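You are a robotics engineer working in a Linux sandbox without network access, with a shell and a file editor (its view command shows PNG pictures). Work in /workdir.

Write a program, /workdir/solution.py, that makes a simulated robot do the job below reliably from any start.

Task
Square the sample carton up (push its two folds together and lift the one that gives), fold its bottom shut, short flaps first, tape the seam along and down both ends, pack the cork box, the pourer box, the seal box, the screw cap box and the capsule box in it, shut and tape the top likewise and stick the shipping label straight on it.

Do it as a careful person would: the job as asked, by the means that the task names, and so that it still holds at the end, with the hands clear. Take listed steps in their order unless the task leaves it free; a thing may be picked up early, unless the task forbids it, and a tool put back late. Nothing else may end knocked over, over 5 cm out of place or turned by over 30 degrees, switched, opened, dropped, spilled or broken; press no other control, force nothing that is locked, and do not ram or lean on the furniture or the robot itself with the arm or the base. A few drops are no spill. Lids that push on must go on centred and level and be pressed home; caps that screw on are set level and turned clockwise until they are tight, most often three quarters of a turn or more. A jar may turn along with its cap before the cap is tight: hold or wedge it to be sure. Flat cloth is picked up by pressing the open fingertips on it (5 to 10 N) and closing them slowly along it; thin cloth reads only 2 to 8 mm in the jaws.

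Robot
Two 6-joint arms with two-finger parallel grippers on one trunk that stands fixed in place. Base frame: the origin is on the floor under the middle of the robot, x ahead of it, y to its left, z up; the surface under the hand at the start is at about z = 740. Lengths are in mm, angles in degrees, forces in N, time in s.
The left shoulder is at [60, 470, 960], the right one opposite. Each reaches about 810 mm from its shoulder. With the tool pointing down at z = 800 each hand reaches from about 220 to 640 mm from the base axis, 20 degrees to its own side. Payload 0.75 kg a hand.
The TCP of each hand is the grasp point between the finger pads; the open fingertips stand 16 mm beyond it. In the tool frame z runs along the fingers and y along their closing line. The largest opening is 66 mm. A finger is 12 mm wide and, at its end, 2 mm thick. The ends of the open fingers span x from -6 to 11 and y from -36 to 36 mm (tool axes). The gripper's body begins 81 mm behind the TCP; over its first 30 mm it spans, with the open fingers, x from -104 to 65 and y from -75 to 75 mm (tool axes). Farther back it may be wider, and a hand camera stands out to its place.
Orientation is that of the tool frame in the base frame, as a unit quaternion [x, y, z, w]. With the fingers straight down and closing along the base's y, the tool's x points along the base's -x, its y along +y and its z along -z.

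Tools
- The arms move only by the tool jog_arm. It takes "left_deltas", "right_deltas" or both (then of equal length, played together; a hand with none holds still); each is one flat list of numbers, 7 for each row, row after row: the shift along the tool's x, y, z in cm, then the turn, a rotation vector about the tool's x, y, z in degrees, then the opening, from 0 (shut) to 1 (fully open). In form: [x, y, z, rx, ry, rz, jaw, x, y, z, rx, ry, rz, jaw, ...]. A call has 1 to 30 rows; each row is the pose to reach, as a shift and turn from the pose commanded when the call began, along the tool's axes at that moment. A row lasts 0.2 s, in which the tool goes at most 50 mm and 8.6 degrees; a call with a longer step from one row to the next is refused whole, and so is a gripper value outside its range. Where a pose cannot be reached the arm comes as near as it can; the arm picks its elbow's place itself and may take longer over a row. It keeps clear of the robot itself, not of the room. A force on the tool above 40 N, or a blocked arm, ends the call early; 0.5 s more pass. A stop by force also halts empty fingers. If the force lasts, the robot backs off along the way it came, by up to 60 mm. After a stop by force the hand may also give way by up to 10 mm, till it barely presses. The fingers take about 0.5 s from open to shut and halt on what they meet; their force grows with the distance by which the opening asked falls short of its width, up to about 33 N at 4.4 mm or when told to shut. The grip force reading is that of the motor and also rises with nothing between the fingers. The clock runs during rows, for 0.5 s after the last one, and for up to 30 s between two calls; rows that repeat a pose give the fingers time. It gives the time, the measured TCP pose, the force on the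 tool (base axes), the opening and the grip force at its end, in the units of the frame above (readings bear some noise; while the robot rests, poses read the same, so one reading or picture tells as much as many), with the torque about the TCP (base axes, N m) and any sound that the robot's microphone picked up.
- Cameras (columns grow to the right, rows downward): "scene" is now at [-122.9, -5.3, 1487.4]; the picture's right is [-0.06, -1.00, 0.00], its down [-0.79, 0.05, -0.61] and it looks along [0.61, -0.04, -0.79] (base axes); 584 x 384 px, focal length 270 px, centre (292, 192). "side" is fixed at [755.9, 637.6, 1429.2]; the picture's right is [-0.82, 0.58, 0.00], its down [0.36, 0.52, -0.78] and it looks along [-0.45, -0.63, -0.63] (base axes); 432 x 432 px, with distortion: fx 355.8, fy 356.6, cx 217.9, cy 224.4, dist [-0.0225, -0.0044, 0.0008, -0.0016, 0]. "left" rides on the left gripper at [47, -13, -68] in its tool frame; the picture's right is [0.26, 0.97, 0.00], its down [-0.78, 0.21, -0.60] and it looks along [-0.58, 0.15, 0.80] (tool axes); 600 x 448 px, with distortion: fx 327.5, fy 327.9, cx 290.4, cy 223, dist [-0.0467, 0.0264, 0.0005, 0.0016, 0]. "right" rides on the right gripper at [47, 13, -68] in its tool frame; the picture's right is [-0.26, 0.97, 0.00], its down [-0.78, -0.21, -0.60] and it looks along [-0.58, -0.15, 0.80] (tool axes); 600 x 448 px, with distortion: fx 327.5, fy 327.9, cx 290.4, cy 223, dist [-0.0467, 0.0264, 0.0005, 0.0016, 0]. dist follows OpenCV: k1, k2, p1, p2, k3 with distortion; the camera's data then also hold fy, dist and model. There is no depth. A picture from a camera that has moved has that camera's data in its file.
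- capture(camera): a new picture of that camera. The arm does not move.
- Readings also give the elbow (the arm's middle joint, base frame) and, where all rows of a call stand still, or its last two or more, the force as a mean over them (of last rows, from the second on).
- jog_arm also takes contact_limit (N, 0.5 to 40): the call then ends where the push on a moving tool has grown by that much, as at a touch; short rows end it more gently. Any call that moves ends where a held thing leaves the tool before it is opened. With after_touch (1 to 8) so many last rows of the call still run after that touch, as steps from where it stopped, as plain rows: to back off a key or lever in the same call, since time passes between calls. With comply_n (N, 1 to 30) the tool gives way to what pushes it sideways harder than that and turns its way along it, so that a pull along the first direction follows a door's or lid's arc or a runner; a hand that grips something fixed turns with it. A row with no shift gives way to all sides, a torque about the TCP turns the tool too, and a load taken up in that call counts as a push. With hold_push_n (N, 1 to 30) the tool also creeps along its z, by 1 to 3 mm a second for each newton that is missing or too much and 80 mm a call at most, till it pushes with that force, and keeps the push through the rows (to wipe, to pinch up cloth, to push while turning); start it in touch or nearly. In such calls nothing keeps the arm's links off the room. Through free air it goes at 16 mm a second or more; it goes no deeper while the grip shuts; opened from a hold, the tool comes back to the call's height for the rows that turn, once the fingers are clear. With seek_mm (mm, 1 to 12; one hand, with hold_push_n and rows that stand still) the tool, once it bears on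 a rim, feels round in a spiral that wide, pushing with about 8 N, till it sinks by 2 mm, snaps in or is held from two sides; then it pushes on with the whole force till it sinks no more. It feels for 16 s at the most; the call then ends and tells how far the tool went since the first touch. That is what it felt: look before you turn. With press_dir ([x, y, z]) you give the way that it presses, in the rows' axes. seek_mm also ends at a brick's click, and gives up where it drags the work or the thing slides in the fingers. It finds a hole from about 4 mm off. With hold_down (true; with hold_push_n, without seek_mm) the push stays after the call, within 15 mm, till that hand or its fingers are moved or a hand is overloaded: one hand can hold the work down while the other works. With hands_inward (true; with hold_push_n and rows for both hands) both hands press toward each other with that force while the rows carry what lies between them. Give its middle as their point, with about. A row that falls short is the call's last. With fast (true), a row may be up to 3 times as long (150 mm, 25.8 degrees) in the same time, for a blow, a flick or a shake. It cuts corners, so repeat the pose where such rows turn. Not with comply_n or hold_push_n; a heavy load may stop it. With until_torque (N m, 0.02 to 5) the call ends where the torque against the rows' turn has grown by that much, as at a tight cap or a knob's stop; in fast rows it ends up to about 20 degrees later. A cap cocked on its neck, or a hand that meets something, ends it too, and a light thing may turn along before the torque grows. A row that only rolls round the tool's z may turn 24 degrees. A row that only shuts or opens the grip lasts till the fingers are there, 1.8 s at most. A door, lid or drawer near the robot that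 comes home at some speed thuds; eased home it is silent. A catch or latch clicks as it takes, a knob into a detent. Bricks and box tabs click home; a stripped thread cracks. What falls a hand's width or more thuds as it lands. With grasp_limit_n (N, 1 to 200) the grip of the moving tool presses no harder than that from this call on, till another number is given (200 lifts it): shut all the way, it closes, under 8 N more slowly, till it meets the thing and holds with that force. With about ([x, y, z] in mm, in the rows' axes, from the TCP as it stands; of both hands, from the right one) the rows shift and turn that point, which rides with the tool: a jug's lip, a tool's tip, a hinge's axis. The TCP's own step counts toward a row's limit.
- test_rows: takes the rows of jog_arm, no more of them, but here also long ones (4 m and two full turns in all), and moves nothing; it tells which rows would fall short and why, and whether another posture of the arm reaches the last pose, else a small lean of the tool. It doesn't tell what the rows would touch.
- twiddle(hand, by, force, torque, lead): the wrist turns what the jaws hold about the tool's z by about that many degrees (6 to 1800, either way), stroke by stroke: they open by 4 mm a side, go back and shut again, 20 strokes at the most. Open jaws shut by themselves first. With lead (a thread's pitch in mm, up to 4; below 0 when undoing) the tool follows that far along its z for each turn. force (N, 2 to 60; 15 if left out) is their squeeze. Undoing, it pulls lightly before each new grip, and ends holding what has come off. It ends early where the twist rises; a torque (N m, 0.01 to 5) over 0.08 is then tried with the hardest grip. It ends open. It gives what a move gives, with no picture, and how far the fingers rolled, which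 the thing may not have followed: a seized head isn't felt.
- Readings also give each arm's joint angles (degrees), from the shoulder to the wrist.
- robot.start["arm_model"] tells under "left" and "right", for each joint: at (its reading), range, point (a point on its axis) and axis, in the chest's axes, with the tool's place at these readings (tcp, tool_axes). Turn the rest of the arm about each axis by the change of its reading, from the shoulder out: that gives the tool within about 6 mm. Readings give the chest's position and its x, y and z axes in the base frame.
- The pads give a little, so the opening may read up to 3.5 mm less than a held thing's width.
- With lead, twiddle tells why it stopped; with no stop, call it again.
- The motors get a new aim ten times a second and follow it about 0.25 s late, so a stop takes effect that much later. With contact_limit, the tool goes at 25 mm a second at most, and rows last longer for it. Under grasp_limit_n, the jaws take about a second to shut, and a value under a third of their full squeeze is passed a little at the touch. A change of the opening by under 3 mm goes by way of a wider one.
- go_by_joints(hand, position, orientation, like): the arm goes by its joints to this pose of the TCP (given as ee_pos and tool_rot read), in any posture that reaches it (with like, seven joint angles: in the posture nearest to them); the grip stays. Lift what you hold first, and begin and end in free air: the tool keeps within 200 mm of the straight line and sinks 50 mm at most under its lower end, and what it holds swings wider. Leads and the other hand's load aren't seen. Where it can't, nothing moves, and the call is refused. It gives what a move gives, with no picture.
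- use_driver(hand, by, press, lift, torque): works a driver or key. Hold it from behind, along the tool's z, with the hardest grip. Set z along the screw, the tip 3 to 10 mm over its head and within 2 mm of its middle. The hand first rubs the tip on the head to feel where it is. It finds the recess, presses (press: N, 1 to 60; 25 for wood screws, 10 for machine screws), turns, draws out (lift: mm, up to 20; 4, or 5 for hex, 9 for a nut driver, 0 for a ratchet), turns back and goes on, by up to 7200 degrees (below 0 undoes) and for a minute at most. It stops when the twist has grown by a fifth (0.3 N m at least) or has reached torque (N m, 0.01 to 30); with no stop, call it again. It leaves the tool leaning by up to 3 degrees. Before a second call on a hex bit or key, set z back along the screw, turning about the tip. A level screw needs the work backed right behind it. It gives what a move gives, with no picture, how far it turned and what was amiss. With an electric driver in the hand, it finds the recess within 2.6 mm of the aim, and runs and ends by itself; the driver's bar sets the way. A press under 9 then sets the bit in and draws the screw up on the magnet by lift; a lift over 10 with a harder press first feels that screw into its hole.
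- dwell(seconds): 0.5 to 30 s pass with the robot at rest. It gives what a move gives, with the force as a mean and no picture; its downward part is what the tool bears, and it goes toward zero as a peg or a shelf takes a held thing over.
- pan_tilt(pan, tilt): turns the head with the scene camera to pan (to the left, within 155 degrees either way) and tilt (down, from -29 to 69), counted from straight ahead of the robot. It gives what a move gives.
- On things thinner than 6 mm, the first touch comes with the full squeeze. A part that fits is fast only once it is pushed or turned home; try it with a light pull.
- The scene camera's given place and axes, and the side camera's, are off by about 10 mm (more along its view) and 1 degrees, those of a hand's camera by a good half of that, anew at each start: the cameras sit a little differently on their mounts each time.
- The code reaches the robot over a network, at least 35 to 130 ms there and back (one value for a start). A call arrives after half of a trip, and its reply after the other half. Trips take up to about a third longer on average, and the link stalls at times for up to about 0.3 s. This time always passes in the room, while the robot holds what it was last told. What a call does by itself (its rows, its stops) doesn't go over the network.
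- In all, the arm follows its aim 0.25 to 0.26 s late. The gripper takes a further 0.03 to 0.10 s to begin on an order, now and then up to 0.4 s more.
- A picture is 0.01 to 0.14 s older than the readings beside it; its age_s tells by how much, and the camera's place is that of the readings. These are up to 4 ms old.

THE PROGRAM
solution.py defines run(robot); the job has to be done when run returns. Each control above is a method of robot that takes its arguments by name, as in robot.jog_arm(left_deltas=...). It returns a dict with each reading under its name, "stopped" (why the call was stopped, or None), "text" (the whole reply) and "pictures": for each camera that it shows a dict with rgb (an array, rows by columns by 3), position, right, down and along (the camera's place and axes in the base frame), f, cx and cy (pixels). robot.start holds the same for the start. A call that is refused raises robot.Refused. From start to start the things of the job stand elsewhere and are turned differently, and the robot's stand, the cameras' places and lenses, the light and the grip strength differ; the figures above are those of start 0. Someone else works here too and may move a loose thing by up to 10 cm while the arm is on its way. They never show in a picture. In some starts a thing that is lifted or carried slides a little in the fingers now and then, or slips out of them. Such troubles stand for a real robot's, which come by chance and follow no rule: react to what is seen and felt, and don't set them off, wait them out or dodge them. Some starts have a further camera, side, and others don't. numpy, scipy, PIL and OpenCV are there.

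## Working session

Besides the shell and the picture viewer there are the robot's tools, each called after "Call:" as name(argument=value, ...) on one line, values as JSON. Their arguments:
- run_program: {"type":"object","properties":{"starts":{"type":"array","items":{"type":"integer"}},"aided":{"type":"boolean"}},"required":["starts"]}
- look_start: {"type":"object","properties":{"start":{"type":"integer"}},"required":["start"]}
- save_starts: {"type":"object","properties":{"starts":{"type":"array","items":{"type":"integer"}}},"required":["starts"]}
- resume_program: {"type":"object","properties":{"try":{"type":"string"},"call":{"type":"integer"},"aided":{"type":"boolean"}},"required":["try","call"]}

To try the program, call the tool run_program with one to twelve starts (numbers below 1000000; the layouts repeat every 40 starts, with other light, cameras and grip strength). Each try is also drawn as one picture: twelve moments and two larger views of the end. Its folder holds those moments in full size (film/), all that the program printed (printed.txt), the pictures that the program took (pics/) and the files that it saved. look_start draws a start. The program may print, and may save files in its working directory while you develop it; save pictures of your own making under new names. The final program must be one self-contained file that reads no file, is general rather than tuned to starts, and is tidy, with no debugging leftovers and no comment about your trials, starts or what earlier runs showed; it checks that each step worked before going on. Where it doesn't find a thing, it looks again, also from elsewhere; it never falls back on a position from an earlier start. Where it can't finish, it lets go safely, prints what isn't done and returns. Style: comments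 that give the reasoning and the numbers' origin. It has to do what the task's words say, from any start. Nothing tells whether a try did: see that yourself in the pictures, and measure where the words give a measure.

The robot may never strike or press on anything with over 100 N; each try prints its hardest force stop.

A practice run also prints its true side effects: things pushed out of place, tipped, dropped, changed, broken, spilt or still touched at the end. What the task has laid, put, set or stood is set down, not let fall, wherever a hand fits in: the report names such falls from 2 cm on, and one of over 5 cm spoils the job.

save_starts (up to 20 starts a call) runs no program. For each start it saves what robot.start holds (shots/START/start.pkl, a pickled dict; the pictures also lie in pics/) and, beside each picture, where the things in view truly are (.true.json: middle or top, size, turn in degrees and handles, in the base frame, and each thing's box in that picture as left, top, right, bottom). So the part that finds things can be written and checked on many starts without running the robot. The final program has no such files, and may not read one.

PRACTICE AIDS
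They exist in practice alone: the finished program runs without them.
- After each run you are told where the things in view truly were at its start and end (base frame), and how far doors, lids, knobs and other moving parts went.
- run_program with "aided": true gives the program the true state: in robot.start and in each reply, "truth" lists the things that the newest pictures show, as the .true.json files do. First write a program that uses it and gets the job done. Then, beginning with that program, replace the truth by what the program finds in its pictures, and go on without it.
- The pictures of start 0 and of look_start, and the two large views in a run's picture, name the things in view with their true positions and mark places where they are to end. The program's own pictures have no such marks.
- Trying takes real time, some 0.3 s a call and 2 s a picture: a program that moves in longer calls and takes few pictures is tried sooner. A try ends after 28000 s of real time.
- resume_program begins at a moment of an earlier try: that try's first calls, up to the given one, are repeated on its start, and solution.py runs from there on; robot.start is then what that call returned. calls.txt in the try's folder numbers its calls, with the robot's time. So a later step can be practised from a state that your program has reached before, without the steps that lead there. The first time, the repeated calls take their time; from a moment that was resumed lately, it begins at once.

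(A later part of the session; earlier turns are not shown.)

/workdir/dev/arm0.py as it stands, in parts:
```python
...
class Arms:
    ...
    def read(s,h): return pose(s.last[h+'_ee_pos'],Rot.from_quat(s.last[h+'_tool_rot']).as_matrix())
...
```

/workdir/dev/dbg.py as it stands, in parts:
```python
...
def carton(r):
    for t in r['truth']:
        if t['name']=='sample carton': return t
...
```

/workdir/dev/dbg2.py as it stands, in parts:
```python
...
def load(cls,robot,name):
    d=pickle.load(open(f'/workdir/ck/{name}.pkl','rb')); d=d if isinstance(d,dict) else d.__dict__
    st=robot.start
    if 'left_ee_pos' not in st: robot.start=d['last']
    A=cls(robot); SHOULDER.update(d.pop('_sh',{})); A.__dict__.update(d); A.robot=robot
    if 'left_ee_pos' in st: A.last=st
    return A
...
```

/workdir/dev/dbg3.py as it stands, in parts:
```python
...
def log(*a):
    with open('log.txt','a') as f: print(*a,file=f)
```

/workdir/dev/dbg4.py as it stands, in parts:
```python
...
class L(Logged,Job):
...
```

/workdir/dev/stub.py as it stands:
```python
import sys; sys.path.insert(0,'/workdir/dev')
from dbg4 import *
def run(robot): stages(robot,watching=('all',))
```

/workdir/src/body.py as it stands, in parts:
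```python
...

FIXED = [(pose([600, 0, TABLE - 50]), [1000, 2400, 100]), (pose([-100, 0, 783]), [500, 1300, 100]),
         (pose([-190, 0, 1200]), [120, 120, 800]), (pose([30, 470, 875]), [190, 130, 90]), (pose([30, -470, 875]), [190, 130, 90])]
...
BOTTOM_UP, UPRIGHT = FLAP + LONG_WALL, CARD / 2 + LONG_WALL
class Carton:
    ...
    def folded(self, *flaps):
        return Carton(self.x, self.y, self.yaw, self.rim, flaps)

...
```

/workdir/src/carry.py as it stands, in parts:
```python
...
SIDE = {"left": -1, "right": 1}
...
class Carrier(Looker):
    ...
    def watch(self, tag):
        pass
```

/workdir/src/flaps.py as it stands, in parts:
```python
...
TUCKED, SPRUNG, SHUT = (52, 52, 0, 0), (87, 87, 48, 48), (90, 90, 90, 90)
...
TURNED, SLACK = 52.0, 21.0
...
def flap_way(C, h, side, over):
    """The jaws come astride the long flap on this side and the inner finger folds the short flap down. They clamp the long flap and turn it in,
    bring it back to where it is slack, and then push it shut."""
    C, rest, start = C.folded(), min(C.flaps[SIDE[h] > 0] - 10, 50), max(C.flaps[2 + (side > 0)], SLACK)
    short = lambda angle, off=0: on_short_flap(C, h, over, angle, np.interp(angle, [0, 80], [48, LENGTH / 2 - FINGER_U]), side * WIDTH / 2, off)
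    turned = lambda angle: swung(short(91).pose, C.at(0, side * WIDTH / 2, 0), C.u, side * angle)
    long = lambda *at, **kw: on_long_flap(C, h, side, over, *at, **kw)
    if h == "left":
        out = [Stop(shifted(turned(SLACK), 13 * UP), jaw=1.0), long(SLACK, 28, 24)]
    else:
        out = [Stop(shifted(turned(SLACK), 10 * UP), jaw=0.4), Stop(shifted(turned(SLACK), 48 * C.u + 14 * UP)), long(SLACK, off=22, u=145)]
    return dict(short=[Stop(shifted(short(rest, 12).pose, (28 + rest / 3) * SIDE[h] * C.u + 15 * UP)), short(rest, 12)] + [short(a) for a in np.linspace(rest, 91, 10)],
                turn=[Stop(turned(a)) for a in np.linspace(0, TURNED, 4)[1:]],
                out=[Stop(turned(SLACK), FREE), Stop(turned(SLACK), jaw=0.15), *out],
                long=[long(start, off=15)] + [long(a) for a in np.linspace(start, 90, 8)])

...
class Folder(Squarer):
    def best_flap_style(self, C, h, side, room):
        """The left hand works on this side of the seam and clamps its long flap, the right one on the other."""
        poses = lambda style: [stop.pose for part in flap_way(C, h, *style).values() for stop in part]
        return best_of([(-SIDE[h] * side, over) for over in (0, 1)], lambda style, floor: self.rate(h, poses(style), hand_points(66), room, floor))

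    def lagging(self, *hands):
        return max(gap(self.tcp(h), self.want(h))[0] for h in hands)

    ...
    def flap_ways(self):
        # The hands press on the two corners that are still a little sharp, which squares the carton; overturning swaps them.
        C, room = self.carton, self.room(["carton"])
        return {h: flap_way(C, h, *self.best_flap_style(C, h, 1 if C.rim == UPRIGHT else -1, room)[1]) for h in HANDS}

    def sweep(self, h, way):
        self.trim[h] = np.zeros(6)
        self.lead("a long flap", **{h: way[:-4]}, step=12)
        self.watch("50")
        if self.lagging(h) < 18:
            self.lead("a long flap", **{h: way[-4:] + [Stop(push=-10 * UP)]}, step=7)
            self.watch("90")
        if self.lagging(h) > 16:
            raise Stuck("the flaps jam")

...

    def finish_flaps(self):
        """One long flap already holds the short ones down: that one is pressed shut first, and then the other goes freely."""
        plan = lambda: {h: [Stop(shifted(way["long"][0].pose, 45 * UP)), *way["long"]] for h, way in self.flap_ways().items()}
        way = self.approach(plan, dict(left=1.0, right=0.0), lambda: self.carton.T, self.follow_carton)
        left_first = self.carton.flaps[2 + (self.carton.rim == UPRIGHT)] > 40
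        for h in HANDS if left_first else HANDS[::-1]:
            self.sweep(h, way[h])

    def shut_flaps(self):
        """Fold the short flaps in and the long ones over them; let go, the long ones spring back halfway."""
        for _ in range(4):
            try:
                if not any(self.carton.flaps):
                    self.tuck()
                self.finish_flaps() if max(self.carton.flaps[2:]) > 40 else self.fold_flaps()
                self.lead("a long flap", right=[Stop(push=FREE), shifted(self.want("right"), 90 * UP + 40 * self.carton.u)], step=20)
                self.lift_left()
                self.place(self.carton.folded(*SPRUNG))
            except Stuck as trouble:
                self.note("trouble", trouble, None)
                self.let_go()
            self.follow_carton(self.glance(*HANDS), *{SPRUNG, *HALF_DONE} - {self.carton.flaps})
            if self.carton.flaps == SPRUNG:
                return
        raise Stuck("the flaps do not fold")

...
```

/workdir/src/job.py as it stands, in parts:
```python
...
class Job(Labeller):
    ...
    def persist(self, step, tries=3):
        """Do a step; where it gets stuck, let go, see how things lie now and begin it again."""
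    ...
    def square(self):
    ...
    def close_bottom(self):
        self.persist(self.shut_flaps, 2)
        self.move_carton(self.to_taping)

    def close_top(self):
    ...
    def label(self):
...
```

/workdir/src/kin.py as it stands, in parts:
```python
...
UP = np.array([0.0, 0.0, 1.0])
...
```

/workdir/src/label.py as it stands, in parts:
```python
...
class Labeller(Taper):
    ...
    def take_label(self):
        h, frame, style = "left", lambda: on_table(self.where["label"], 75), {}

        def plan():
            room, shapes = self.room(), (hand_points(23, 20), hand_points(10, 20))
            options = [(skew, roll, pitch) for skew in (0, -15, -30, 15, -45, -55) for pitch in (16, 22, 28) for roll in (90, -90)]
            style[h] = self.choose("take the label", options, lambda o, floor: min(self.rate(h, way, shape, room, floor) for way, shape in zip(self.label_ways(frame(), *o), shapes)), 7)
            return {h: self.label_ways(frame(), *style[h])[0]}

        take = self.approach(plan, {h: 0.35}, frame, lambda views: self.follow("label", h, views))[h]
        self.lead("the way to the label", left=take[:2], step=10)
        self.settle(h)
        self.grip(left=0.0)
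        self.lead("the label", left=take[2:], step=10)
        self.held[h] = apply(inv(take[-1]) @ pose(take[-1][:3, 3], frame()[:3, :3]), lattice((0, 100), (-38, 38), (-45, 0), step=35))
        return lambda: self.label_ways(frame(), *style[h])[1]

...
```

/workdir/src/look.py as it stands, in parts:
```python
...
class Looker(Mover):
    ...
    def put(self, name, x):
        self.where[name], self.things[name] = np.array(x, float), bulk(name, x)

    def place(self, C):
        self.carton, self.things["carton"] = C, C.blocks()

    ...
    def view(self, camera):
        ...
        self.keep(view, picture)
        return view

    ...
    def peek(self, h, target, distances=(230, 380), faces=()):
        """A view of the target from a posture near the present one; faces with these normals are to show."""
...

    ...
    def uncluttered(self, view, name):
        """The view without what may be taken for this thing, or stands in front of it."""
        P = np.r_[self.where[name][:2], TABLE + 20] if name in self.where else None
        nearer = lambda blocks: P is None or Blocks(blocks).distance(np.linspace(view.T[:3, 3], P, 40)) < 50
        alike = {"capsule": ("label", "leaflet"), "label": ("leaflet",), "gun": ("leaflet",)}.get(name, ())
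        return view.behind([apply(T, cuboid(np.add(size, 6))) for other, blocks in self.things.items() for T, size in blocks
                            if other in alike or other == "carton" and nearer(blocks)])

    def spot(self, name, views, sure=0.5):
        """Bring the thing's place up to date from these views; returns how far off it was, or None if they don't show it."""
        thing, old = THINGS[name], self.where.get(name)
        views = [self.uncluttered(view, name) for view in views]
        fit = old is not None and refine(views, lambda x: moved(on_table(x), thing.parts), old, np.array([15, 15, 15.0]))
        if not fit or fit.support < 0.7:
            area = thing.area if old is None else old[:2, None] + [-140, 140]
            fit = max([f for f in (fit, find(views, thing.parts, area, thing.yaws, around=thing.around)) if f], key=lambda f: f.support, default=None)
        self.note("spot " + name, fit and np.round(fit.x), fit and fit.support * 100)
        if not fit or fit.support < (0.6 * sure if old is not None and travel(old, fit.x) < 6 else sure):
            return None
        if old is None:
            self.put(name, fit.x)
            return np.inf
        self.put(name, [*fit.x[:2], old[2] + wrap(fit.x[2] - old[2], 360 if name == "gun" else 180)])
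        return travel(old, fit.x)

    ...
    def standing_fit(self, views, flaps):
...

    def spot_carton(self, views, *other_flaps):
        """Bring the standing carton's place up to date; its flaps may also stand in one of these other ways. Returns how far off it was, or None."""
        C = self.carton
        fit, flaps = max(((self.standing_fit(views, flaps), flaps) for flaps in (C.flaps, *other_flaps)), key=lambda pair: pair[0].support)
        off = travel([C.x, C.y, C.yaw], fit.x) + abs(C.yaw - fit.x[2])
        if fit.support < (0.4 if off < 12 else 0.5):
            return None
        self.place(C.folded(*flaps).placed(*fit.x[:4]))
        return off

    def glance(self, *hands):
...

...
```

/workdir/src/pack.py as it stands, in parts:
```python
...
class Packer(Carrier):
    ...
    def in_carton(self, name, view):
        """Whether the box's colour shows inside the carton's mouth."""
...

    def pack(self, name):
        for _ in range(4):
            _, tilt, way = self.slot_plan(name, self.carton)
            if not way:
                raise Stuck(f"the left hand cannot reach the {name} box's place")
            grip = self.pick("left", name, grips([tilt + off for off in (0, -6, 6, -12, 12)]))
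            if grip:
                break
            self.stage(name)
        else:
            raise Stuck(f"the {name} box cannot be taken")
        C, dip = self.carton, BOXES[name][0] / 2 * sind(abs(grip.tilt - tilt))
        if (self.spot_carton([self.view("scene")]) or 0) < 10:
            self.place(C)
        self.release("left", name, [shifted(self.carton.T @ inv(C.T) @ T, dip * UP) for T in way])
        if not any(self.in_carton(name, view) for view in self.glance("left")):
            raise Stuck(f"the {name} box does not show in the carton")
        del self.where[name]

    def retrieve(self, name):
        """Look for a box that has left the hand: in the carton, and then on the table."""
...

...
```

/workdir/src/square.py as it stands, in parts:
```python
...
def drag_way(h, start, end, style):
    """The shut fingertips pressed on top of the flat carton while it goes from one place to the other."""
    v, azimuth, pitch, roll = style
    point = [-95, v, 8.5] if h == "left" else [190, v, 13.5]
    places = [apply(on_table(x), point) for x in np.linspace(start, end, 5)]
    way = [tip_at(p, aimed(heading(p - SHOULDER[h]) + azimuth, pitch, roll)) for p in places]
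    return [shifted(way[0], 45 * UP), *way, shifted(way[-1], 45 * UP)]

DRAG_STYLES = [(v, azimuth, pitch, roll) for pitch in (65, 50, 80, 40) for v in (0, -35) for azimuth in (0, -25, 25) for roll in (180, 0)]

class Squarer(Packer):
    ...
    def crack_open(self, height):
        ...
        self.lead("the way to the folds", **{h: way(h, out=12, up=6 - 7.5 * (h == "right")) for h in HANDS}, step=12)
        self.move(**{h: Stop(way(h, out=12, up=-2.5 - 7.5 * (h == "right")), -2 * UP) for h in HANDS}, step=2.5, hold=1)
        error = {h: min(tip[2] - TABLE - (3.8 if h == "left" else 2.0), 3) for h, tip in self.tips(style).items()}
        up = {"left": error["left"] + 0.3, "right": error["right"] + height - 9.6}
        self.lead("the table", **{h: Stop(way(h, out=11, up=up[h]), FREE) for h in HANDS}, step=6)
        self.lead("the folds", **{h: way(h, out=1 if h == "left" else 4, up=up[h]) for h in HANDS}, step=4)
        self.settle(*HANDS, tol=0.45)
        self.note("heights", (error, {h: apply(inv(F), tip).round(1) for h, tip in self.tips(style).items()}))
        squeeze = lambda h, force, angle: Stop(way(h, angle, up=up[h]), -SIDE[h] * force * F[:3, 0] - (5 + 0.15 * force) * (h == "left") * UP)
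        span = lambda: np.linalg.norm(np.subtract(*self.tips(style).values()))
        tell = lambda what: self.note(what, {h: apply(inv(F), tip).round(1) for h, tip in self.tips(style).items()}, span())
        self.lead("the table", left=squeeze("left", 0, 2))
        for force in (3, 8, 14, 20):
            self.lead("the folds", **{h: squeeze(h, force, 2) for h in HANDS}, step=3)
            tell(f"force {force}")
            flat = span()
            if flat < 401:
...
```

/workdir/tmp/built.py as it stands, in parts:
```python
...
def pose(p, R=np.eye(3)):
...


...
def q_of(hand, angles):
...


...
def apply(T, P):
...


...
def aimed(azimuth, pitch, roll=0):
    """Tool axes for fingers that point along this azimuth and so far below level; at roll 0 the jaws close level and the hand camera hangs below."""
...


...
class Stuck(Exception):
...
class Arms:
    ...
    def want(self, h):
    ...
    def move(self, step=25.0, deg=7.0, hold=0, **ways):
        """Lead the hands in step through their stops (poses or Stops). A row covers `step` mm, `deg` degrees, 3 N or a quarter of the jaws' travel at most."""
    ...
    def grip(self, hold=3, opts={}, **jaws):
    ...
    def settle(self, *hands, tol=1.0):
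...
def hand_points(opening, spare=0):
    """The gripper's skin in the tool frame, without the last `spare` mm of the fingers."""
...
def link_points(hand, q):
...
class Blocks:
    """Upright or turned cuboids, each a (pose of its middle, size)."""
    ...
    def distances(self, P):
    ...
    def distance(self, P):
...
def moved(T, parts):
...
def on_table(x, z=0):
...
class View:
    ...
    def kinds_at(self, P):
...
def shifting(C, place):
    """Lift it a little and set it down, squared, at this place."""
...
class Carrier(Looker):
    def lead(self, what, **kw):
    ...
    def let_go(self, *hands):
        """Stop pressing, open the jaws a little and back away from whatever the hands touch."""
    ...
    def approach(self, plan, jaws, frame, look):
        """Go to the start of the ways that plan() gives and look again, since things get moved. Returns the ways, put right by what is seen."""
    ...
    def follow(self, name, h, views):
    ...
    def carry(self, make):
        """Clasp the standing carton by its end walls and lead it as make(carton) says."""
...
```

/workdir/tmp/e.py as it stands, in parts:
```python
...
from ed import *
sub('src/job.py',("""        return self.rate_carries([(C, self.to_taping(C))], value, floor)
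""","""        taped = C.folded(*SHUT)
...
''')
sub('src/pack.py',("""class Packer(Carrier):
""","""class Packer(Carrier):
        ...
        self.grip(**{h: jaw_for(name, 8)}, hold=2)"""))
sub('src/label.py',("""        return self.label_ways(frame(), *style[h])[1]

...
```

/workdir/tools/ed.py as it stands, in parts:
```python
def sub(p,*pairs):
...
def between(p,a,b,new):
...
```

```bash
cd /workdir && grep -n -B3 "robot's body" runs/087_start58/log.txt runs/086_start5/log.txt | sed 's/array//g; s/  */ /g' | cut -c1-200 | head -30; cat > tmp/b1.py <<'E'
import sys; sys.path[:0]=['/workdir/dev']
from mock import *
import glob
for f in ('087_start70/view_182','087_start70/view_183'):
    d=pickle.load(open(f'/workdir/runs/{f}.pkl','rb')); SHOULDER.update(d['sh'])
    q=q_of('left',d['last']['left_joint angles']); print(np.degrees(d['offset']['left']),d['where']['cork'],d['sh'])
    for qq in (q,q+d['offset']['left']):
        T=fk('left',qq); P=apply(T,hand_points(66)); D=Blocks(FIXED).distances(P); i,j=np.unravel_index(D[:,1:].argmin(),D[:,1:].shape)
        print(T[:3,3],T[:3,2],T[:3,0],D.min(0),hand_points(66)[i],P[i],Blocks(FIXED).distances(link_points('left',qq)).min(0))
E
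python tmp/b1.py
```

```text
runs/087_start58/log.txt-27-82 v31 spot seal [395. -20. 110.] 96.8
runs/087_start58/log.txt-28-85 v31 set the seal box aside ((240, 240, 270), Grip(end=0, tilt=15, lean=0, slack=8)) 8.2
runs/087_start58/log.txt-29-89 watch over lF[0,-1,-1][1,1,0] rF[4,-2,-4][-4,1,7] no truth
runs/087_start58/log.txt:30:90 REPLY None ["left hand out of reach, approached as far as the arm can: row 3 (row 3: the arm would meet the robot's body; short by 5.0 mm and 0.0 degrees)"]
--
runs/086_start5/log.txt-407-730 v300 tape right end [16, 15, 15, 15, 15, 16, 16, 16, 18] None
runs/086_start5/log.txt-408-730 v300 carry the carton (0, (58, 58, 58)) 10.8
runs/086_start5/log.txt-409-730 v300 carry the carton (0, (35, 35, 35)) 13.8
runs/086_start5/log.txt:410:731 REPLY None ["left hand out of reach, approached as far as the arm can: row 16 (row 16: the arm would meet the robot's body; short by 4.0 mm and 1.0 degrees)"]
runs/086_start5/log.txt:411:733 REPLY None ["left hand out of reach, approached as far as the arm can: row 1 (row 1: the arm would meet the robot's body; short by 4.0 mm and 1.0 degrees)"]
runs/086_start5/log.txt:412:734 REPLY None ["left hand out of reach, approached as far as the arm can: row 1 (row 1: the arm would meet the robot's body; short by 5.0 mm and 1.0 degrees)"]
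runs/086_start5/log.txt:413:735 REPLY None ["left hand out of reach, approached as far as the arm can: row 1 (row 1: the arm would meet the robot's body; short by 5.0 mm and 1.0 degrees)"]
runs/086_start5/log.txt-414-738 v303 carton [ 336.3 -169.9 -52.1 -2.2 90. 90. 89.1 89.6] 59.4
runs/086_start5/log.txt-415-738 true c[338, -166, 792] yaw -54.1 tilt 0.0 th 89.8 [90, 90, 90, 90]
runs/086_start5/log.txt:416:739 REPLY None ["left hand out of reach, approached as far as the arm can: row 1 (row 1: the arm would meet the robot's body; short by 6.0 mm and 2.0 degrees)"]
runs/086_start5/log.txt-417-740 watch carrying lF[23,-47,-28][-10,28,3] rF[-11,17,-1][18,-26,0] c[338, -166, 792] yaw -54.1 tilt 0.0 th 89.8 [90, 90, 90, 90]
runs/086_start5/log.txt-418-742 watch carrying lF[24,-46,-24][-9,30,-2] rF[-14,13,5][17,-26,-9] c[345, -176, 792] yaw -52.8 tilt 0.0 th 89.8 [90, 90, 90, 90]
runs/086_start5/log.txt-419-744 watch carrying lF[24,-48,-26][-9,30,1] rF[-14,13,4][17,-26,-7] c[345, -177, 792] yaw -52.6 tilt 0.1 th 89.8 [90, 90, 90, 90]
runs/086_start5/log.txt:420:745 REPLY None ["left hand out of reach, approached as far as the arm can: row 6 (row 6: the arm would meet the robot's body; short by 12.0 mm and 0.0 degrees)"]
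[ 0.7  0.3 -0.3 -1.2  0.2 -1.1] [207.5 141.5  90.1] {'left': array([ 60. , 468.7, 960. ]), 'right': array([  59.6, -468.5,  960. ])}
[203.3 148.8 839.9] [-0.3 -0.2 -0.9] [-0.  -1.   0.2] [ 74.4  15.3 291.4 153.3 507.1] [-4. 35. 16.] [165.3 152.4 833.7] [288.6 195.9 389.5 108.9 611.3]
[205.3 147.4 839.9] [-0.3 -0.2 -0.9] [ 0.  -1.   0.2] [ 73.9  17.1 294.2 153.2 506.6] [-4. 35. 16.] [167.  149.3 834.5] [287.6 195.7 392.  108.7 613.3]
[ 0.7  0.3 -0.3 -1.2  0.2 -1.1] [207.5 141.5  90.1] {'left': array([ 60. , 468.7, 960. ]), 'right': array([  59.6, -468.5,  960. ])}
[203.3 148.8 839.9] [-0.3 -0.2 -0.9] [-0.  -1.   0.2] [ 74.4  15.3 291.4 153.3 507.1] [-4. 35. 16.] [165.3 152.4 833.7] [288.6 195.9 389.5 108.9 611.3]
[205.3 147.4 839.9] [-0.3 -0.2 -0.9] [ 0.  -1.   0.2] [ 73.9  17.1 294.2 153.2 506.6] [-4. 35. 16.] [167.  149.3 834.5] [287.6 195.7 392.  108.7 613.3]
```

```bash
cd /workdir && cat > solution.py <<'E'
import sys; sys.path.insert(0,'/workdir/dev')
from dbg4 import *
import re
def run(robot):
    A=L(robot); h='left'; T0=A.sent[h]
    for az,pitch,roll in [(0,90,0),(90,90,0),(-90,90,0),(-90,90,180),(-120,68,0),(-120,68,180),(-55,58,0),(-55,58,180),(-55,35,0),(-55,35,180),(-80,45,0),(-80,45,180),(-80,60,90),(-80,60,-90)]:
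        for y,z in ((100,775),(-40,800),(100,850)):
            Ts=[pose([x,y,z],aimed(az,pitch,roll)) for x in np.arange(330,130,-7.)]
            rows=[float(x) for T in Ts for D in [inv(T0)@T] for x in (*D[:3,3]/10,*Rot.from_matrix(D[:3,:3]).as_rotvec(degrees=True),1.0)]
            try: r=robot.test_rows(left_deltas=rows)
            except robot.Refused as e: log('refused',e); continue
            log(az,pitch,roll,y,z,r['text'][:600].replace('\n',' | '))
            log('   ',[round(Blocks(FIXED[1:]).distance(apply(T,hand_points(66)))) for T in Ts])
E
```

```text
(no output)
```

Call:
run_program(starts=[0], aided=true)

```text
start 0: the program ran to its end; ended at 3 s after 44 calls; force stops 0; side effects: none; picture: runs/088_start0/film.png
truly, at the start (base frame, mm): sample carton middle [426.0, -107.0, 742.0], turned -108.0 degrees; cork box middle [229.0, 158.0, 759.0], turned 21.0 degrees; sample carton inside top [383.0, -93.0, 828.0], turned -108.0 degrees; pourer box middle [383.0, 354.0, 760.0], turned -151.0 degrees; seal box middle [417.0, 112.0, 757.0], turned 176.0 degrees; screw cap box middle [248.0, 298.0, 758.0], turned -143.0 degrees; capsule box middle [383.0, 199.0, 760.0], turned -72.0 degrees; shipping label middle [536.0, 148.0, 815.0], turned -63.0 degrees; red tape gun middle [417.0, -508.0, 769.0], turned 29.0 degrees; sample carton back top flap middle [463.0, -297.0, 752.0], turned to 0.0 degrees (shut 90.0, open 0.0); label feeder middle [559.0, 160.0, 777.0], turned -63.0 degrees; leaflet middle [709.0, -293.0, 873.0], turned -88.0 degrees; sample carton back wall middle [374.0, -269.0, 752.0], turned to 178.0 degrees (shut 90.0, open 0.0); sample carton left bottom flap middle [351.0, -46.0, 749.0], turned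 to 0.0 degrees (shut 90.0, open 0.0); sample carton left wall middle [437.0, -73.0, 749.0], turned to 2.0 degrees (shut 90.0, open 0.0); sample carton front bottom flap middle [337.0, -78.0, 742.0], turned to 0.0 degrees (shut 90.0, open 0.0)
truly, at the end (base frame, mm): sample carton middle [426.0, -107.0, 742.0], turned -108.0 degrees; cork box middle [229.0, 158.0, 759.0], turned 21.0 degrees; sample carton inside top [383.0, -93.0, 828.0], turned -108.0 degrees; pourer box middle [383.0, 354.0, 760.0], turned -151.0 degrees; seal box middle [417.0, 112.0, 757.0], turned 176.0 degrees; screw cap box middle [248.0, 298.0, 758.0], turned -143.0 degrees; capsule box middle [383.0, 199.0, 760.0], turned -72.0 degrees; shipping label middle [536.0, 148.0, 815.0], turned -63.0 degrees; red tape gun middle [417.0, -508.0, 769.0], turned 29.0 degrees; label feeder middle [559.0, 160.0, 777.0], turned -63.0 degrees; sample carton back top flap middle [463.0, -297.0, 752.0], turned to 0.0 degrees (shut 90.0, open 0.0); leaflet middle [709.0, -293.0, 873.0], turned -88.0 degrees; sample carton back wall middle [374.0, -269.0, 752.0], turned to 178.0 degrees (shut 90.0, open 0.0); sample carton left bottom flap middle [351.0, -46.0, 749.0], turned to 0.0 degrees (shut 90.0, open 0.0); sample carton left wall middle [437.0, -73.0, 749.0], turned to 2.0 degrees (shut 90.0, open 0.0); sample carton front bottom flap middle [337.0, -78.0, 742.0], turned to 0.0 degrees (shut 90.0, open 0.0)
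truly, parts that move: sample carton back top flap turns from 90 (shut) to 0 (open) degrees: 0 at the start, 0 to 0 on the way, 0 at the end; sample carton back wall turns from 90 (shut) to 0 (open) degrees: 178 at the start, 178 to 178 on the way, 178 at the end; sample carton left bottom flap turns from 90 (shut) to 0 (open) degrees: 0 at the start, 0 to 0 on the way, 0 at the end; sample carton left wall turns from 90 (shut) to 0 (open) degrees: 2 at the start, 2 to 2 on the way, 2 at the end; sample carton front bottom flap turns from 90 (shut) to 0 (open) degrees: 0 at the start, 0 to 0 on the way, 0 at the end
```

```bash
cd /workdir && head -6 runs/088_start0/log.txt | cut -c1-420; python - <<'E'
import re
L=open('/workdir/runs/088_start0/log.txt').read().split('\n')
for a,b in zip(L[::2],L[1::2]):
    try: d=eval(b)
    except: print(a[:100]); continue
    m=re.search(r'rows? (\d+)',a[14:])
    k=int(m.group(1)) if m else None
    print(' '.join(a.split()[:5]),k,d[k-1] if k else None,d[k-2] if k and k>1 else None,'body' in a, sep='|',end='   ')
E
```

```text
0 90 0 100 775 left hand would fall short: row 20, 21, 22, 23, 24, 25, 26, 27, 28, 29 (row 20: the arm would meet the robot's body; short by 6.0 mm and 0.0 degrees; no clear posture reaches the last pose from here)
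    [115, 108, 101, 94, 87, 80, 73, 66, 59, 52, 45, 38, 32, 25, 18, 12, 7, 6, 6, 6, 6, 6, 1, -6, -13, -17, -24, -28, -35]
0 90 0 -40 800 left hand would fall short: row 22, 23, 24, 25, 26, 27, 28, 29 (row 22: the arm would meet the robot's body; short by 9.0 mm and 0.0 degrees; no clear posture reaches the last pose from here)
    [119, 112, 106, 99, 92, 86, 79, 73, 67, 61, 55, 49, 44, 39, 35, 33, 31, 31, 31, 25, 18, 11, 4, 0, -7, -11, -18, -23, -30]
0 90 0 100 850 every row is in reach
    [141, 135, 129, 124, 119, 114, 109, 104, 100, 96, 93, 89, 84, 78, 71, 64, 58, 51, 44, 37, 30, 24, 17, 10, 3, 1, 1, 1, 1]
0 90 0 100 775|20|6|6|True   0 90 0 -40 800|22|11|18|True   0 90 0 100 850|None|None|None|False   90 90 0 100 775|16|10|12|True   90 90 0 -40 800|17|13|19|True   90 90 0 100 850|None|None|None|False   -90 90 0 100 775|16|10|12|True   -90 90 0 -40 800|17|13|19|True   -90 90 0 100 850|None|None|None|False   -90 90 180 100 775|16|10|12|True   -90 90 180 -40 800|17|13|19|True   -90 90 180 100 850|None|None|None|False   -120 68 0 100 775|16|18|23|True   -120 68 0 -40 800|17|18|24|True   -120 68 0 100 850|23|-1|4|True   -120 68 180 100 775|16|18|23|True   -120 68 180 -40 800|17|17|24|True   -120 68 180 100 850|None|None|None|False   -55 58 0 100 775|11|12|18|True   -55 58 0 -40 800|13|13|16|True   -55 58 0 100 850|26|-1|-1|True   -55 58 180 100 775|9|8|15|True   -55 58 180 -40 800|1|68|None|False   -55 58 180 100 850|4|66|72|False   -55 35 0 100 775|1|56|None|False   -55 35 0 -40 800|10|5|11|True   -55 35 0 100 850|1|85|None|False   -55 35 180 100 775|2|50|56|False   -55 35 180 -40 800|1|59|None|False   -55 35 180 100 850|3|45|52|False   -80 45 0 100 775|12|14|21|True   -80 45 0 -40 800|14|3|10|True   -80 45 0 100 850|28|-1|-1|True   -80 45 180 100 775|12|14|21|True   -80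 45 180 -40 800|14|3|10|True   -80 45 180 100 850|None|None|None|False   -80 60 90 100 775|6|25|31|False   -80 60 90 -40 800|19|15|22|True   -80 60 90 100 850|22|12|17|True   -80 60 -90 100 775|19|-14|-12|True   -80 60 -90 -40 800|18|11|11|True   -80 60 -90 100 850|22|10|16|True   
```

```bash
cd /workdir && cp dev/stub.py solution.py && cp -r src src_087 && python - <<'E'
import sys; sys.path.insert(0,'tools')
from ed import *
sub('src/body.py',("(pose([-100, 0, 783]), [500, 1300, 100])","(pose([-80, 0, 785]), [500, 1300, 100])"))
# flaps
between('src/flaps.py',"    def sweep(self, h, way):","    def finish_flaps",'''    def wedged(self):
        """How far the right hand's long flap is behind its aim: by what that hand lags and by what the carton has pushed the left one along."""
        lag = {h: (self.tcp(h) - self.want(h))[:3, 3] for h in HANDS}
        return (lag["right"] - lag["left"]) @ self.carton.v * (-1 if self.carton.rim == UPRIGHT else 1)

    def sweep(self, h, way, rocking=()):
        self.trim[h] = np.zeros(6)
        self.lead("a long flap", **{h: way[:-4]}, step=12)
        self.watch("50")
        for stops in rocking:
            if self.wedged() > 12:
                self.lead("a long flap", left=stops, deg=5)
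                self.watch(f"rocked {self.wedged():.0f}")
        if self.lagging(h) < 18:
            self.lead("a long flap", **{h: way[-4:] + [Stop(push=-10 * UP)]}, step=7)
            self.watch("90")
        if self.lagging(h) > 16:
            raise Stuck("the flaps jam")

    def fold_flaps(self):
        self.approach(lambda: {h: way["short"][:1] for h, way in self.flap_ways().items()}, dict(left=1.0, right=1.0), lambda: self.carton.T, self.follow_carton)
        way = self.flap_ways()
        self.lead("a short flap", **{h: way[h]["short"] for h in HANDS}, step=7)
        self.watch("down")
        self.settle(*HANDS, tol=2)
        self.watch("settled")
        # A flap that already leans in slides along the pads as they shut, which ends the call early.
        if self.move(**{h: Stop(jaw=0.0) for h in HANDS}, hold=2):
            self.grip(left=0.0, right=0.0)
        self.watch("clamped")
        if self.lagging(*HANDS) > 14:
            raise Stuck("the long flaps are not between the jaws")
        self.lead("a long flap", **{h: way[h]["turn"] for h in HANDS}, deg=5)
        self.watch("turned")
        self.place(self.carton.folded(*SPRUNG))
        self.lead("a long flap", left=Stop(push=-5 * UP))
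        self.lead("a long flap", right=way["right"]["out"][:3], deg=5, hold=1)
        self.watch("opened")
        try:
            self.sweep("right", way["right"]["out"][3:] + way["right"]["long"], way["left"]["rock"])
        except Stuck:
            self.let_go("right")
            raise
        finally:
            self.move(left=way["left"]["out"][:3], deg=5, hold=1)
        self.sweep("left", way["left"]["out"][3:] + way["left"]["long"])

''')
sub('src/flaps.py',
("""                out=[Stop(turned(SLACK), FREE)""","""                rock=[[Stop(turned(TURNED - back)), Stop(turned(TURNED + 2))] for back in (10, 16, 22)],
                out=[Stop(turned(SLACK), FREE)"""),
('''    def shut_flaps(self):
        """Fold the short flaps in and the long ones over them; let go, the long ones spring back halfway."""
        for _ in range(4):
            try:
''','''    def flaps_in_reach(self):
        C, room = self.carton, self.room(["carton"])
        return all(self.best_flap_style(C, h, 1 if C.rim == UPRIGHT else -1, room)[0] > -3 for h in HANDS)

    def shut_flaps(self, home):
        """Fold the short flaps in and the long ones over them; let go, the long ones spring back halfway."""
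        for _ in range(4):
            try:
                if not self.flaps_in_reach():
                    self.carry(lambda C: shifting(C, home))
'''))
sub('src/job.py',("self.persist(self.shut_flaps, 2)\n        self.move_carton","self.persist(lambda: self.shut_flaps(self.folding), 2)\n        self.move_carton"),
("self.to_taping)\n        self.persist(self.shut_flaps, 2)","self.to_taping)\n        self.persist(lambda: self.shut_flaps(self.taping), 2)"))
sub('src/look.py',
("""        fit, flaps = max(((self.standing_fit(views, flaps), flaps) for flaps in (C.flaps, *other_flaps)), key=lambda pair: pair[0].support)
""","""        fit = max((self.standing_fit(views, flaps) for flaps in (C.flaps, *other_flaps)), key=lambda fit: fit.support)
        flaps = min((C.flaps, *other_flaps), key=lambda flaps: np.abs(fit.x[4:] - flaps) @ [0.3, 0.3, 1, 1])
"""),
('''"label": ("leaflet",), "gun"''','''"label": ("leaflet", "capsule"), "gun"'''),
("""        if not fit or fit.support < 0.7:
            area""","""        in_sight = lambda view: np.mean(view.kinds_at(apply(on_table(old), np.vstack([part.corners for part in thing.parts]))) > 0) > 0.4
        if not fit or fit.support < 0.7 and any(map(in_sight, views)):
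            area"""))
sub('src/pack.py',
("""        if not any(self.in_carton(name, view) for view in self.glance("left")):
            raise Stuck(f"the {name} box does not show in the carton")
        del self.where[name]
""","""        if any(self.in_carton(name, view) for view in self.glance("left")):
            del self.where[name]
        else:
            self.retrieve(name)
        if name in self.where:
            raise Stuck(f"the {name} box has fallen beside the carton")
"""))
sub('src/square.py',
("""    v, azimuth, pitch, roll = style
    point = [-95, v, 8.5] if h == "left" else [190, v, 13.5]
""","""    inward, v, azimuth, pitch, roll = style
    point = [-95 + inward / 2, v, 8.5 + inward / 60] if h == "left" else [190 - inward, v, 13.5]
"""),
("DRAG_STYLES = [(v, azimuth, pitch, roll) for pitch in (65, 50, 80, 40) for v in (0, -35) for","DRAG_STYLES = [(inward, v, azimuth, pitch, roll) for inward in (0, 70) for pitch in (65, 50, 80, 40) for v in (0, -35, 35) for"),
("""-SIDE[h] * force * F[:3, 0] - (5 + 0.15 * force) * (h == "left") * UP)""","""-SIDE[h] * force * F[:3, 0] if h == "right" else min(force, 16) * F[:3, 0] - (5 + 0.1 * force) * UP)"""))
sub('src/label.py',
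("""        take = self.approach(plan, {h: 0.35}, frame, lambda views: self.follow("label", h, views))[h]
""","""        def from_above():
            self.follow("label", h, [self.peek(h, frame()[:3, 3], (200, 340), [0.6 * UP]), self.view("scene")])

        def look(views):
            # Seen from the pinch, at a grazing angle, the label seems up to 10 mm off: that view only tells whether it has been moved.
            seen, off = self.where["label"], self.spot("label", views)
            if off is not None and off < 18:
                self.put("label", seen)
                return 0
            from_above()
            return np.inf

        from_above()
        take = self.approach(plan, {h: 0.35}, frame, look)[h]
"""))
E
grep -n "label" runs/087_start73/log.txt | tail -22 | cut -c1-120; grep -n -A12 "heights" runs/087_start42/log.txt | cut -c1-200 | sed 's/array//g; s/  */ /g' | head -24
```

```text
355:625 v269 spot label [641. 117.   1.] 45.3
356:628 v271 spot label [650. 117.   1.] 97.9
357:628 v271 take the label (0, 90, 16) 3.8
358:633 v273 spot label [641. 117.   3.] 37.8
359:636 v275 spot label [649. 118.   1.] 97.8
360:636 v275 take the label (0, 90, 16) 3.8
361:641 v277 spot label [642. 117.   1.] 41.7
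362:644 v279 spot label [649. 117.   1.] 95.3
363:644 v279 take the label (0, 90, 16) 3.8
364:647 v281 spot label [642. 117.   4.] 39.1
365:650 v283 spot label [649. 117.   1.] 97.4
366:650 v283 take the label (0, 90, 16) 3.8
367:654 v285 spot label [642. 117.   4.] 40.9
368:657 v287 spot label [652. 118.   1.] 95.9
371:663 v288 spot label [651. 118.   1.] 100.0
376:663 v288 take the label (0, 90, 16) 3.8
377:667 v290 spot label [640. 117.   1.] 43.5
378:670 v292 spot label [650. 119.   1.] 100.0
379:670 v292 take the label (0, 90, 16) 3.8
380:673 v294 spot label [646. 117.   1.] 64.2
384:687 v300 press the label (160, 55, 0) 16.7
385:704 v302 label [ 5.1 42.3 -1.3] 100.0
39:130 v44 heights ({'left': 0.15987823423467962, 'right': -0.014401742874724732}, {'left': ([-121.8, -33.6, 4. ]), 'right': ([295. , -34.7, 12.4])}) None
40-132 v44 force 3 {'left': ([-120.5, -34.3, 3.7]), 'right': ([289.4, -33.9, 12.9])} 410.1
41-133 v44 force 8 {'left': ([-120.2, -34.7, 3.5]), 'right': ([289.8, -33.4, 13.2])} 410.1
42-134 REPLY stopped in row 3 (left hand): the force on the tool passed its limit at 40 N (the readings are from after the stop); the commanded pose is now the measured one []
43-134 v44 trouble the folds does not give None
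44-139 v45 spot gun [ 675. -580. 10.] 90.2
45-139 v45 spot label [655. 116. 1.] 100.0
46-139 v45 spot cork [475. 388. 121.] 73.1
47-139 v45 spot pourer [357. 385. 59.] 80.8
48-139 v45 spot seal [500. 240. 29.] 100.0
49-139 v45 spot screw cap [408. 300. 58.] 100.0
50-139 v45 spot capsule [617. 263. 72.] 100.0
51-139 v45 spot flat carton [ 485. -144. -83.] 100.0
--
58:170 v54 heights ({'left': -0.8816697384642564, 'right': -0.06298038731915767}, {'left': ([-121.2, -32.3, 3.2]), 'right': ([294.3, -9.1, 12.4])}) None
59-172 v54 force 3 {'left': ([-118.6, -37.2, 3.1]), 'right': ([292.3, -7.4, 12.7])} 412.2
60-173 v54 force 8 {'left': ([-117.3, -37.5, 3. ]), 'right': ([293.3, -7. , 12.6])} 411.9
61-174 v54 force 14 {'left': ([-116.5, -37.6, 2.8]), 'right': ([294.1, -6.7, 13.9])} 411.9
62-175 force {'left': [-6.8, 29.0, 15.1]}
63-175 v54 force 20 {'left': ([-115.4, -36.8, 2.8]), 'right': ([295.3, -7.7, 15. ])} 411.9
64-176 watch squeezed lF[-1,-16,-6][-2,-5,0] rF[1,23,-4][2,-5,5] c[462, -230, 747] yaw -87.4 tilt 89.8 th 2.2 [0, 0, 0, 0]
65-177 v55 lifted {'left': ([-114.1, -36.3, 3.2]), 'right': ([286.4, -7.2, 63.9])} 406.2
66-178 watch lifted lF[-2,-9,-4][-1,-6,0] rF[-1,17,-1][3,-7,1] c[463, -227, 773] yaw -87.3 tilt 89.7 th 20.4 [0, 0, 0, 0]
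67-180 watch rolling lF[2,-1,1][-10,-7,1] rF[-1,4,0][2,-5,-2] c[459, -186, 820] yaw -85.4 tilt 89.8 th 61.8 [0, 0, 0, 0]
```

```bash
cd /workdir && for d in runs/087_*; do echo "# $d"; awk '/===== 3/{exit} /square the carton|  force \{|stopped in|lifted \{/{print}' $d/log.txt | sed 's/array//g; s/  */ /g' | cut -c1-110 | tr '\n' ';' | cut -c1-700; echo; done
```

```text
# runs/087_start41
58 v23 square the carton [ 400. -60. -100.] 11.6;125 force {'left': [-3.7, 25.6, 13.0]};127 v45 lifted {'left': ([-121.7, -2.5, 4.1]), 'right': ([276.4, -30.5, 66.7])} 404.0;

# runs/087_start42
57 v23 square the carton [ 501.3 -116.85 -89.72] 11.9;134 REPLY stopped in row 3 (left hand): the force on the tool passed its limit at 40 N (the readings are from ;139 v45 square the carton [ 460. -140. -90.] 13.6;175 force {'left': [-6.8, 29.0, 15.1]};177 v55 lifted {'left': ([-114.1, -36.3, 3.2]), 'right': ([286.4, -7.2, 63.9])} 406.2;

# runs/087_start56
61 v25 square the carton [ 460. -180. -80.] 11.9;171 force {'left': [-12.6, 18.7, 18.7]};184 REPLY stopped in row 3 (left hand): the force on the tool passed its limit at 40 N (the readings are from ;189 v65 square the carton [ 460. -180. -80.] 11.9;210 force {'left': [-11.1, 25.2, 13.9]};213 v69 lifted {'left': ([-115.4, -31.2, 3.2]), 'right': ([281.8, -12.3, 64. ])} 402.3;

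# runs/087_start58
59 v23 square the carton [ 340. -160. -80.] 10.2;120 v42 square the carton [ 340. -160. -80.] 10.6;125 v43 square the carton [ 340. -160. -80.] 10.6;130 v44 square the carton [ 340. -160. -80.] 10.7;135 v45 square the carton [ 340. -160. -80.] 10.6;

# runs/087_start60
58 v23 square the carton [391.99 -15.61 -89.67] 13.6;116 force {'left': [-5.1, 16.7, 22.7]};117 force {'left': [-7.6, 24.2, 21.8]};119 v43 lifted {'left': ([-119.9, -8.1, 2.3]), 'right': ([276.4, -35.8, 67.4])} 402.6;

# runs/087_start66
58 v23 square the carton [ 380. -140. -90.] 13.7;144 force {'left': [-9.1, 29.8, 8.6]};146 v51 lifted {'left': ([-119.3, -6.4, 3.6]), 'right': ([277.2, -39.9, 64.3])} 402.5;

# runs/087_start70
58 v23 square the carton [ 340. -160. -90.] 14.7;127 REPLY stopped in row 17 (left hand): the arm was blocked (arm near the robot's body); the commanded pose i;127 v47 trouble the left arm met something on its way: stopped in row 17 (left hand): the arm was blocked (arm;132 v48 square the carton [ 340. -160. -90.] 14.7;166 force {'left': [-3.9, 25.9, 9.9]};168 v58 lifted {'left': ([-120.8, -0.8, 4.5]), 'right': ([276.1, -40. , 61.6])} 402.9;

# runs/087_start73
59 v23 square the carton [ 493.97 -112.52 -89.06] 13.6;144 v49 lifted {'left': ([-120.1, -32.9, 4.7]), 'right': ([282.8, -35.5, 59.5])} 406.6;
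```

```bash
cd /workdir && export OMP_NUM_THREADS=1 OPENBLAS_NUM_THREADS=1 && (python tmp/d1.py > tmp/d1.out 2>&1 &) ; for r in 41 56; do grep -n "tape seam\|tape left\|tape right\|does not take" runs/087_start$r/log.txt | cut -c1-130; done
```

```text
280:442 v196 tape seam [21, 21, 21, 21, 21, 21, 20, 23, 22, 21, 21, 21, 22, 21, 21, 21, 21, 21, 21, 21, 21, 21, 24] None
281:442 v196 tape left end [24, 23, 23, 23, 23, 24, 23, 11, 6] None
282:442 v196 tape right end [15, 13, 14, 10, 14, 14, 12, 4, -1] None
518:786 v355 tape seam [23, 22, 21, 22, 21, 21, 22, 22, 23, 22, 22, 22, 22, 24, 24, 26, 25, 24, 25, 22, 22, 22, 24] None
519:786 v355 tape left end [4, 1, 0, 1, 4, 20, 21, 20, 19] None
520:786 v355 tape right end [15, 14, 15, 13, 12, 15, 15, 17, 20] None
521:786 v355 trouble the tape does not take on the left end None
532:797 v359 tape seam [21, 20, 20, 21, 21, 21, 21, 21, 20, 21, 21, 21, 22, 21, 22, 21, 21, 22, 22, 22, 22, 21, 24] None
533:797 v359 tape left end [1, 0, 0, 1, 3, 21, 20, 21, 20] None
534:797 v359 tape right end [12, 15, 16, 13, 15, 15, 17, 16, 19] None
592:870 v392 tape seam [21, 22, 24, 23, 22, 23, 22, 21, 21, 21, 21, 21, 21, 21, 21, 21, 21, 21, 21, 22, 22, 22, 23] None
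593:870 v392 tape left end [19, 18, 18, 17, 17, 17, 17, 16, 16] None
594:870 v392 tape right end [15, 16, 15, 17, 17, 15, 13, 18, 20] None
209:411 v162 tape seam [20, 19, 19, 20, 20, 19, 20, 21, 20, 21, 21, 21, 22, 23, 21, 21, 21, 21, 22, 20, 20, 17, 0] None
210:411 v162 tape left end [25, 25, 25, 24, 13, 5, 1, 1, 2] None
211:411 v162 tape right end [-1, 0, -2, 0, 0, 0, 0, -1, 0] None
212:411 v162 trouble the tape does not take on the right end None
269:493 v196 tape seam [19, 19, 19, 19, 19, 19, 19, 19, 19, 20, 19, 20, 20, 20, 20, 20, 19, 20, 20, 19, 20, 20, 21] None
270:493 v196 tape left end [24, 23, 23, 23, 22, 22, 23, 11, 2] None
271:493 v196 tape right end [16, 16, 17, 17, 18, 16, 18, 11, 0] None
447:789 v325 tape seam [20, 19, 19, 20, 20, 20, 20, 20, 21, 20, 21, 20, 21, 22, 22, 22, 22, 23, 22, 22, 22, 21, 22] None
448:789 v325 tape left end [24, 24, 22, 23, 21, 21, 20, 20, 19] None
449:789 v325 tape right end [13, 13, 13, 12, 13, 11, 13, 15, 19] None
```

```bash
cd /workdir && cat src/kin.py tools/build.py; cat src/head.txt 2>/dev/null
```

```text
import numpy as np
from scipy.spatial.transform import Rotation as Rot

UP = np.array([0.0, 0.0, 1.0])
RATED_SHOULDER = {"left": np.array([60.0, 470.0, 960.0]), "right": np.array([60.0, -470.0, 960.0])}
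SHOULDER = dict(RATED_SHOULDER)
UPPER, FORE, HAND = 305.85, 300.0, 199.7
BEND = np.radians(11.23)
LOW = np.radians([-175, -104, 2, -175, 4, -175])
HIGH = np.radians([175, 70, 178, 175, 126, 175])
MIRROR = {"left": np.array([-1, 1, 1, -1, 1, -1]), "right": np.ones(6)}

def unit(v):
    v = np.asarray(v, float)
    return v / np.linalg.norm(v)

def turn(axis, deg):
    return Rot.from_rotvec(unit(axis) * np.radians(deg)).as_matrix()

def rx(a):
    c, s = np.cos(a), np.sin(a); return np.array([[1, 0, 0], [0, c, -s], [0, s, c]])
def ry(a):
    c, s = np.cos(a), np.sin(a); return np.array([[c, 0, s], [0, 1, 0], [-s, 0, c]])
def rz(a):
    c, s = np.cos(a), np.sin(a); return np.array([[c, -s, 0], [s, c, 0], [0, 0, 1]])

def pose(p, R=np.eye(3)):
    T = np.eye(4); T[:3, :3] = R; T[:3, 3] = p
    return T

def tool(zdir, ydir=None, xdir=None):
    z = unit(zdir)
    if ydir is None: ydir = np.cross(z, xdir)
    y = unit(np.asarray(ydir, float) - z * (np.asarray(ydir, float) @ z))
    return np.column_stack([np.cross(y, z), y, z])

LINK_TO_TOOL = np.array([[0, 0, 1.0], [0, 1.0, 0], [-1.0, 0, 0]])

def fk(hand, q, full=False):
    R1 = rz(q[0]); R2 = R1 @ ry(q[1])
    s = SHOULDER[hand]
    e = s + R2 @ np.array([np.sin(BEND), 0, np.cos(BEND)]) * UPPER
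    R3 = R2 @ ry(q[2] - np.pi / 2)
    w = e + R3[:, 0] * FORE
    R4 = R3 @ rx(q[3]); R5 = R4 @ ry(q[4]); R6 = R5 @ rx(q[5])
    T = pose(w + R6[:, 0] * HAND, R6 @ LINK_TO_TOOL)
    if not full: return T
    return T, np.array([s, s, e, w, w, w]), np.array([UP, R1[:, 1], R2[:, 1], R3[:, 0], R4[:, 1], R5[:, 0]])

def jac(hand, q):
    T, P, A = fk(hand, q, True)
    return np.vstack([np.cross(A, T[:3, 3] - P).T, A.T])

def wrist(hand, T):
    return T[:3, 3] - HAND * T[:3, 2] - SHOULDER[hand]

def ik(hand, T):
    w = wrist(hand, T)
    q0 = np.arctan2(w[1], w[0]); r = np.hypot(w[0], w[1]); d = np.hypot(r, w[2])
    if not 100 < d < UPPER + FORE - 2: return None
    a = np.arccos((UPPER**2 + d * d - FORE**2) / (2 * UPPER * d))
    b = np.arccos((UPPER**2 + FORE**2 - d * d) / (2 * UPPER * FORE))
    q1 = np.arctan2(r, w[2]) - a - BEND
    q2 = np.pi - b + BEND
    M = (rz(q0) @ ry(q1 + q2 - np.pi / 2)).T @ T[:3, :3] @ LINK_TO_TOOL.T
    return np.array([q0, q1, q2, np.arctan2(M[1, 0], -M[2, 0]), np.arccos(np.clip(M[0, 0], -1, 1)), np.arctan2(M[0, 1], M[0, 2])])

def margin(q):
    return np.degrees(min((q - LOW).min(), (HIGH - q).min()))

def q_of(hand, angles):
    return np.radians(np.delete(np.asarray(angles, float), 2)) * MIRROR[hand]

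def angles_of(hand, q):
    return np.insert(np.degrees(q * MIRROR[hand]), 2, 0.0).tolist()

def gap(A, B):
    return np.linalg.norm(A[:3, 3] - B[:3, 3]), np.degrees(Rot.from_matrix(A[:3, :3].T @ B[:3, :3]).magnitude())

def blend(A, B, f):
    v = Rot.from_matrix(A[:3, :3].T @ B[:3, :3]).as_rotvec()
    return pose(A[:3, 3] + f * (B[:3, 3] - A[:3, 3]), A[:3, :3] @ Rot.from_rotvec(f * v).as_matrix())

def shifted(T, by):
    return pose(T[:3, 3] + by, T[:3, :3])

def backed(T, by):
    return shifted(T, -by * T[:3, 2])

def swung(T, point, axis, deg):
    return pose(point, turn(axis, deg)) @ pose(-np.asarray(point)) @ T

def apply(T, P):
    return np.asarray(P, float) @ T[:3, :3].T + T[:3, 3]

def inv(T):
    return pose(-T[:3, 3] @ T[:3, :3], T[:3, :3].T)

def sind(a):
    return np.sin(np.radians(a))

def cosd(a):
    return np.cos(np.radians(a))

def wrap(a, period=360):
    return (a + period / 2) % period - period / 2

def heading(v):
    return np.degrees(np.arctan2(v[1], v[0]))

def yawed(deg):
    return rz(np.radians(deg))

def aimed(azimuth, pitch, roll=0):
    """Tool axes for fingers that point along this azimuth and so far below level; at roll 0 the jaws close level and the hand camera hangs below."""
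    return yawed(azimuth) @ ry(np.radians(pitch)) @ rx(np.radians(roll)) @ LINK_TO_TOOL

def tip_at(point, R, x=2.5, y=0):
    return pose(np.asarray(point) - R @ [x, y, 16], R)
"""build.py [out]: src/*.py -> one file, without the dev hooks (statements that call self.watch/note/keep/report or end in '# dev')"""
import ast,re,sys
ORDER='kin arms body plan sight shapes look carry pack square flaps handle label job'.split()
HOOKS={'watch','note','keep','report','tell'}
def hook(n):
    if isinstance(n,ast.FunctionDef): return n.name in HOOKS
    if isinstance(n,ast.Assign): return getattr(n.targets[0],'id','') in HOOKS
    if isinstance(n,ast.Expr) and isinstance(n.value,ast.Call):
        f=n.value.func
        return getattr(f,'attr',getattr(f,'id','')) in HOOKS
    return False
imports,parts,head=set(),[],open('/workdir/src/head.txt').read()
for name in ORDER:
    s=open(f'/workdir/src/{name}.py').read(); lines=s.split('\n'); drop=set()
    for n in ast.walk(ast.parse(s)):
        if isinstance(n,(ast.Import,ast.ImportFrom)):
            if getattr(n,'module','') not in ORDER: imports.add(lines[n.lineno-1])
        elif not (isinstance(n,ast.stmt) and (hook(n) or lines[n.lineno-1].endswith('# dev'))): continue
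        drop|=set(range(n.lineno-1,n.end_lineno))
    parts.append(re.sub(r'\n{3,}','\n\n','\n'.join(l for i,l in enumerate(lines) if i not in drop)).strip('\n'))
third=lambda l:any(w in l for w in ('numpy','scipy','cv2'))
key=lambda l:(l.startswith('from'),l)
text=head+'\n'.join(sorted((l for l in imports if not third(l)),key=key))+'\n\n'+'\n'.join(sorted(filter(third,imports),key=key))+'\n\n'+'\n\n'.join(parts)+'\n'
# two blank lines round top-level definitions
lines=text.split('\n'); gaps=set()
for n in ast.parse(text).body:
    if isinstance(n,(ast.FunctionDef,ast.ClassDef)):
        a=n.lineno-1
        while lines[a-1].startswith('#'): a-=1
        gaps|={a-1,n.end_lineno}
gaps|={i-1 for i,l in enumerate(lines) if l.startswith('# ----')}
text='\n'.join(l+'\n'*(i in gaps and not l and i<len(lines)-1) for i,l in enumerate(lines))
compile(text,'solution.py','exec')
open(sys.argv[1] if len(sys.argv)>1 else '/workdir/solution.py','w').write(text); print(len(text.split('\n')),'lines')
"""Squares a flat carton, shuts and tapes its bottom, packs five boxes in it, shuts and tapes its top and labels it."""
```

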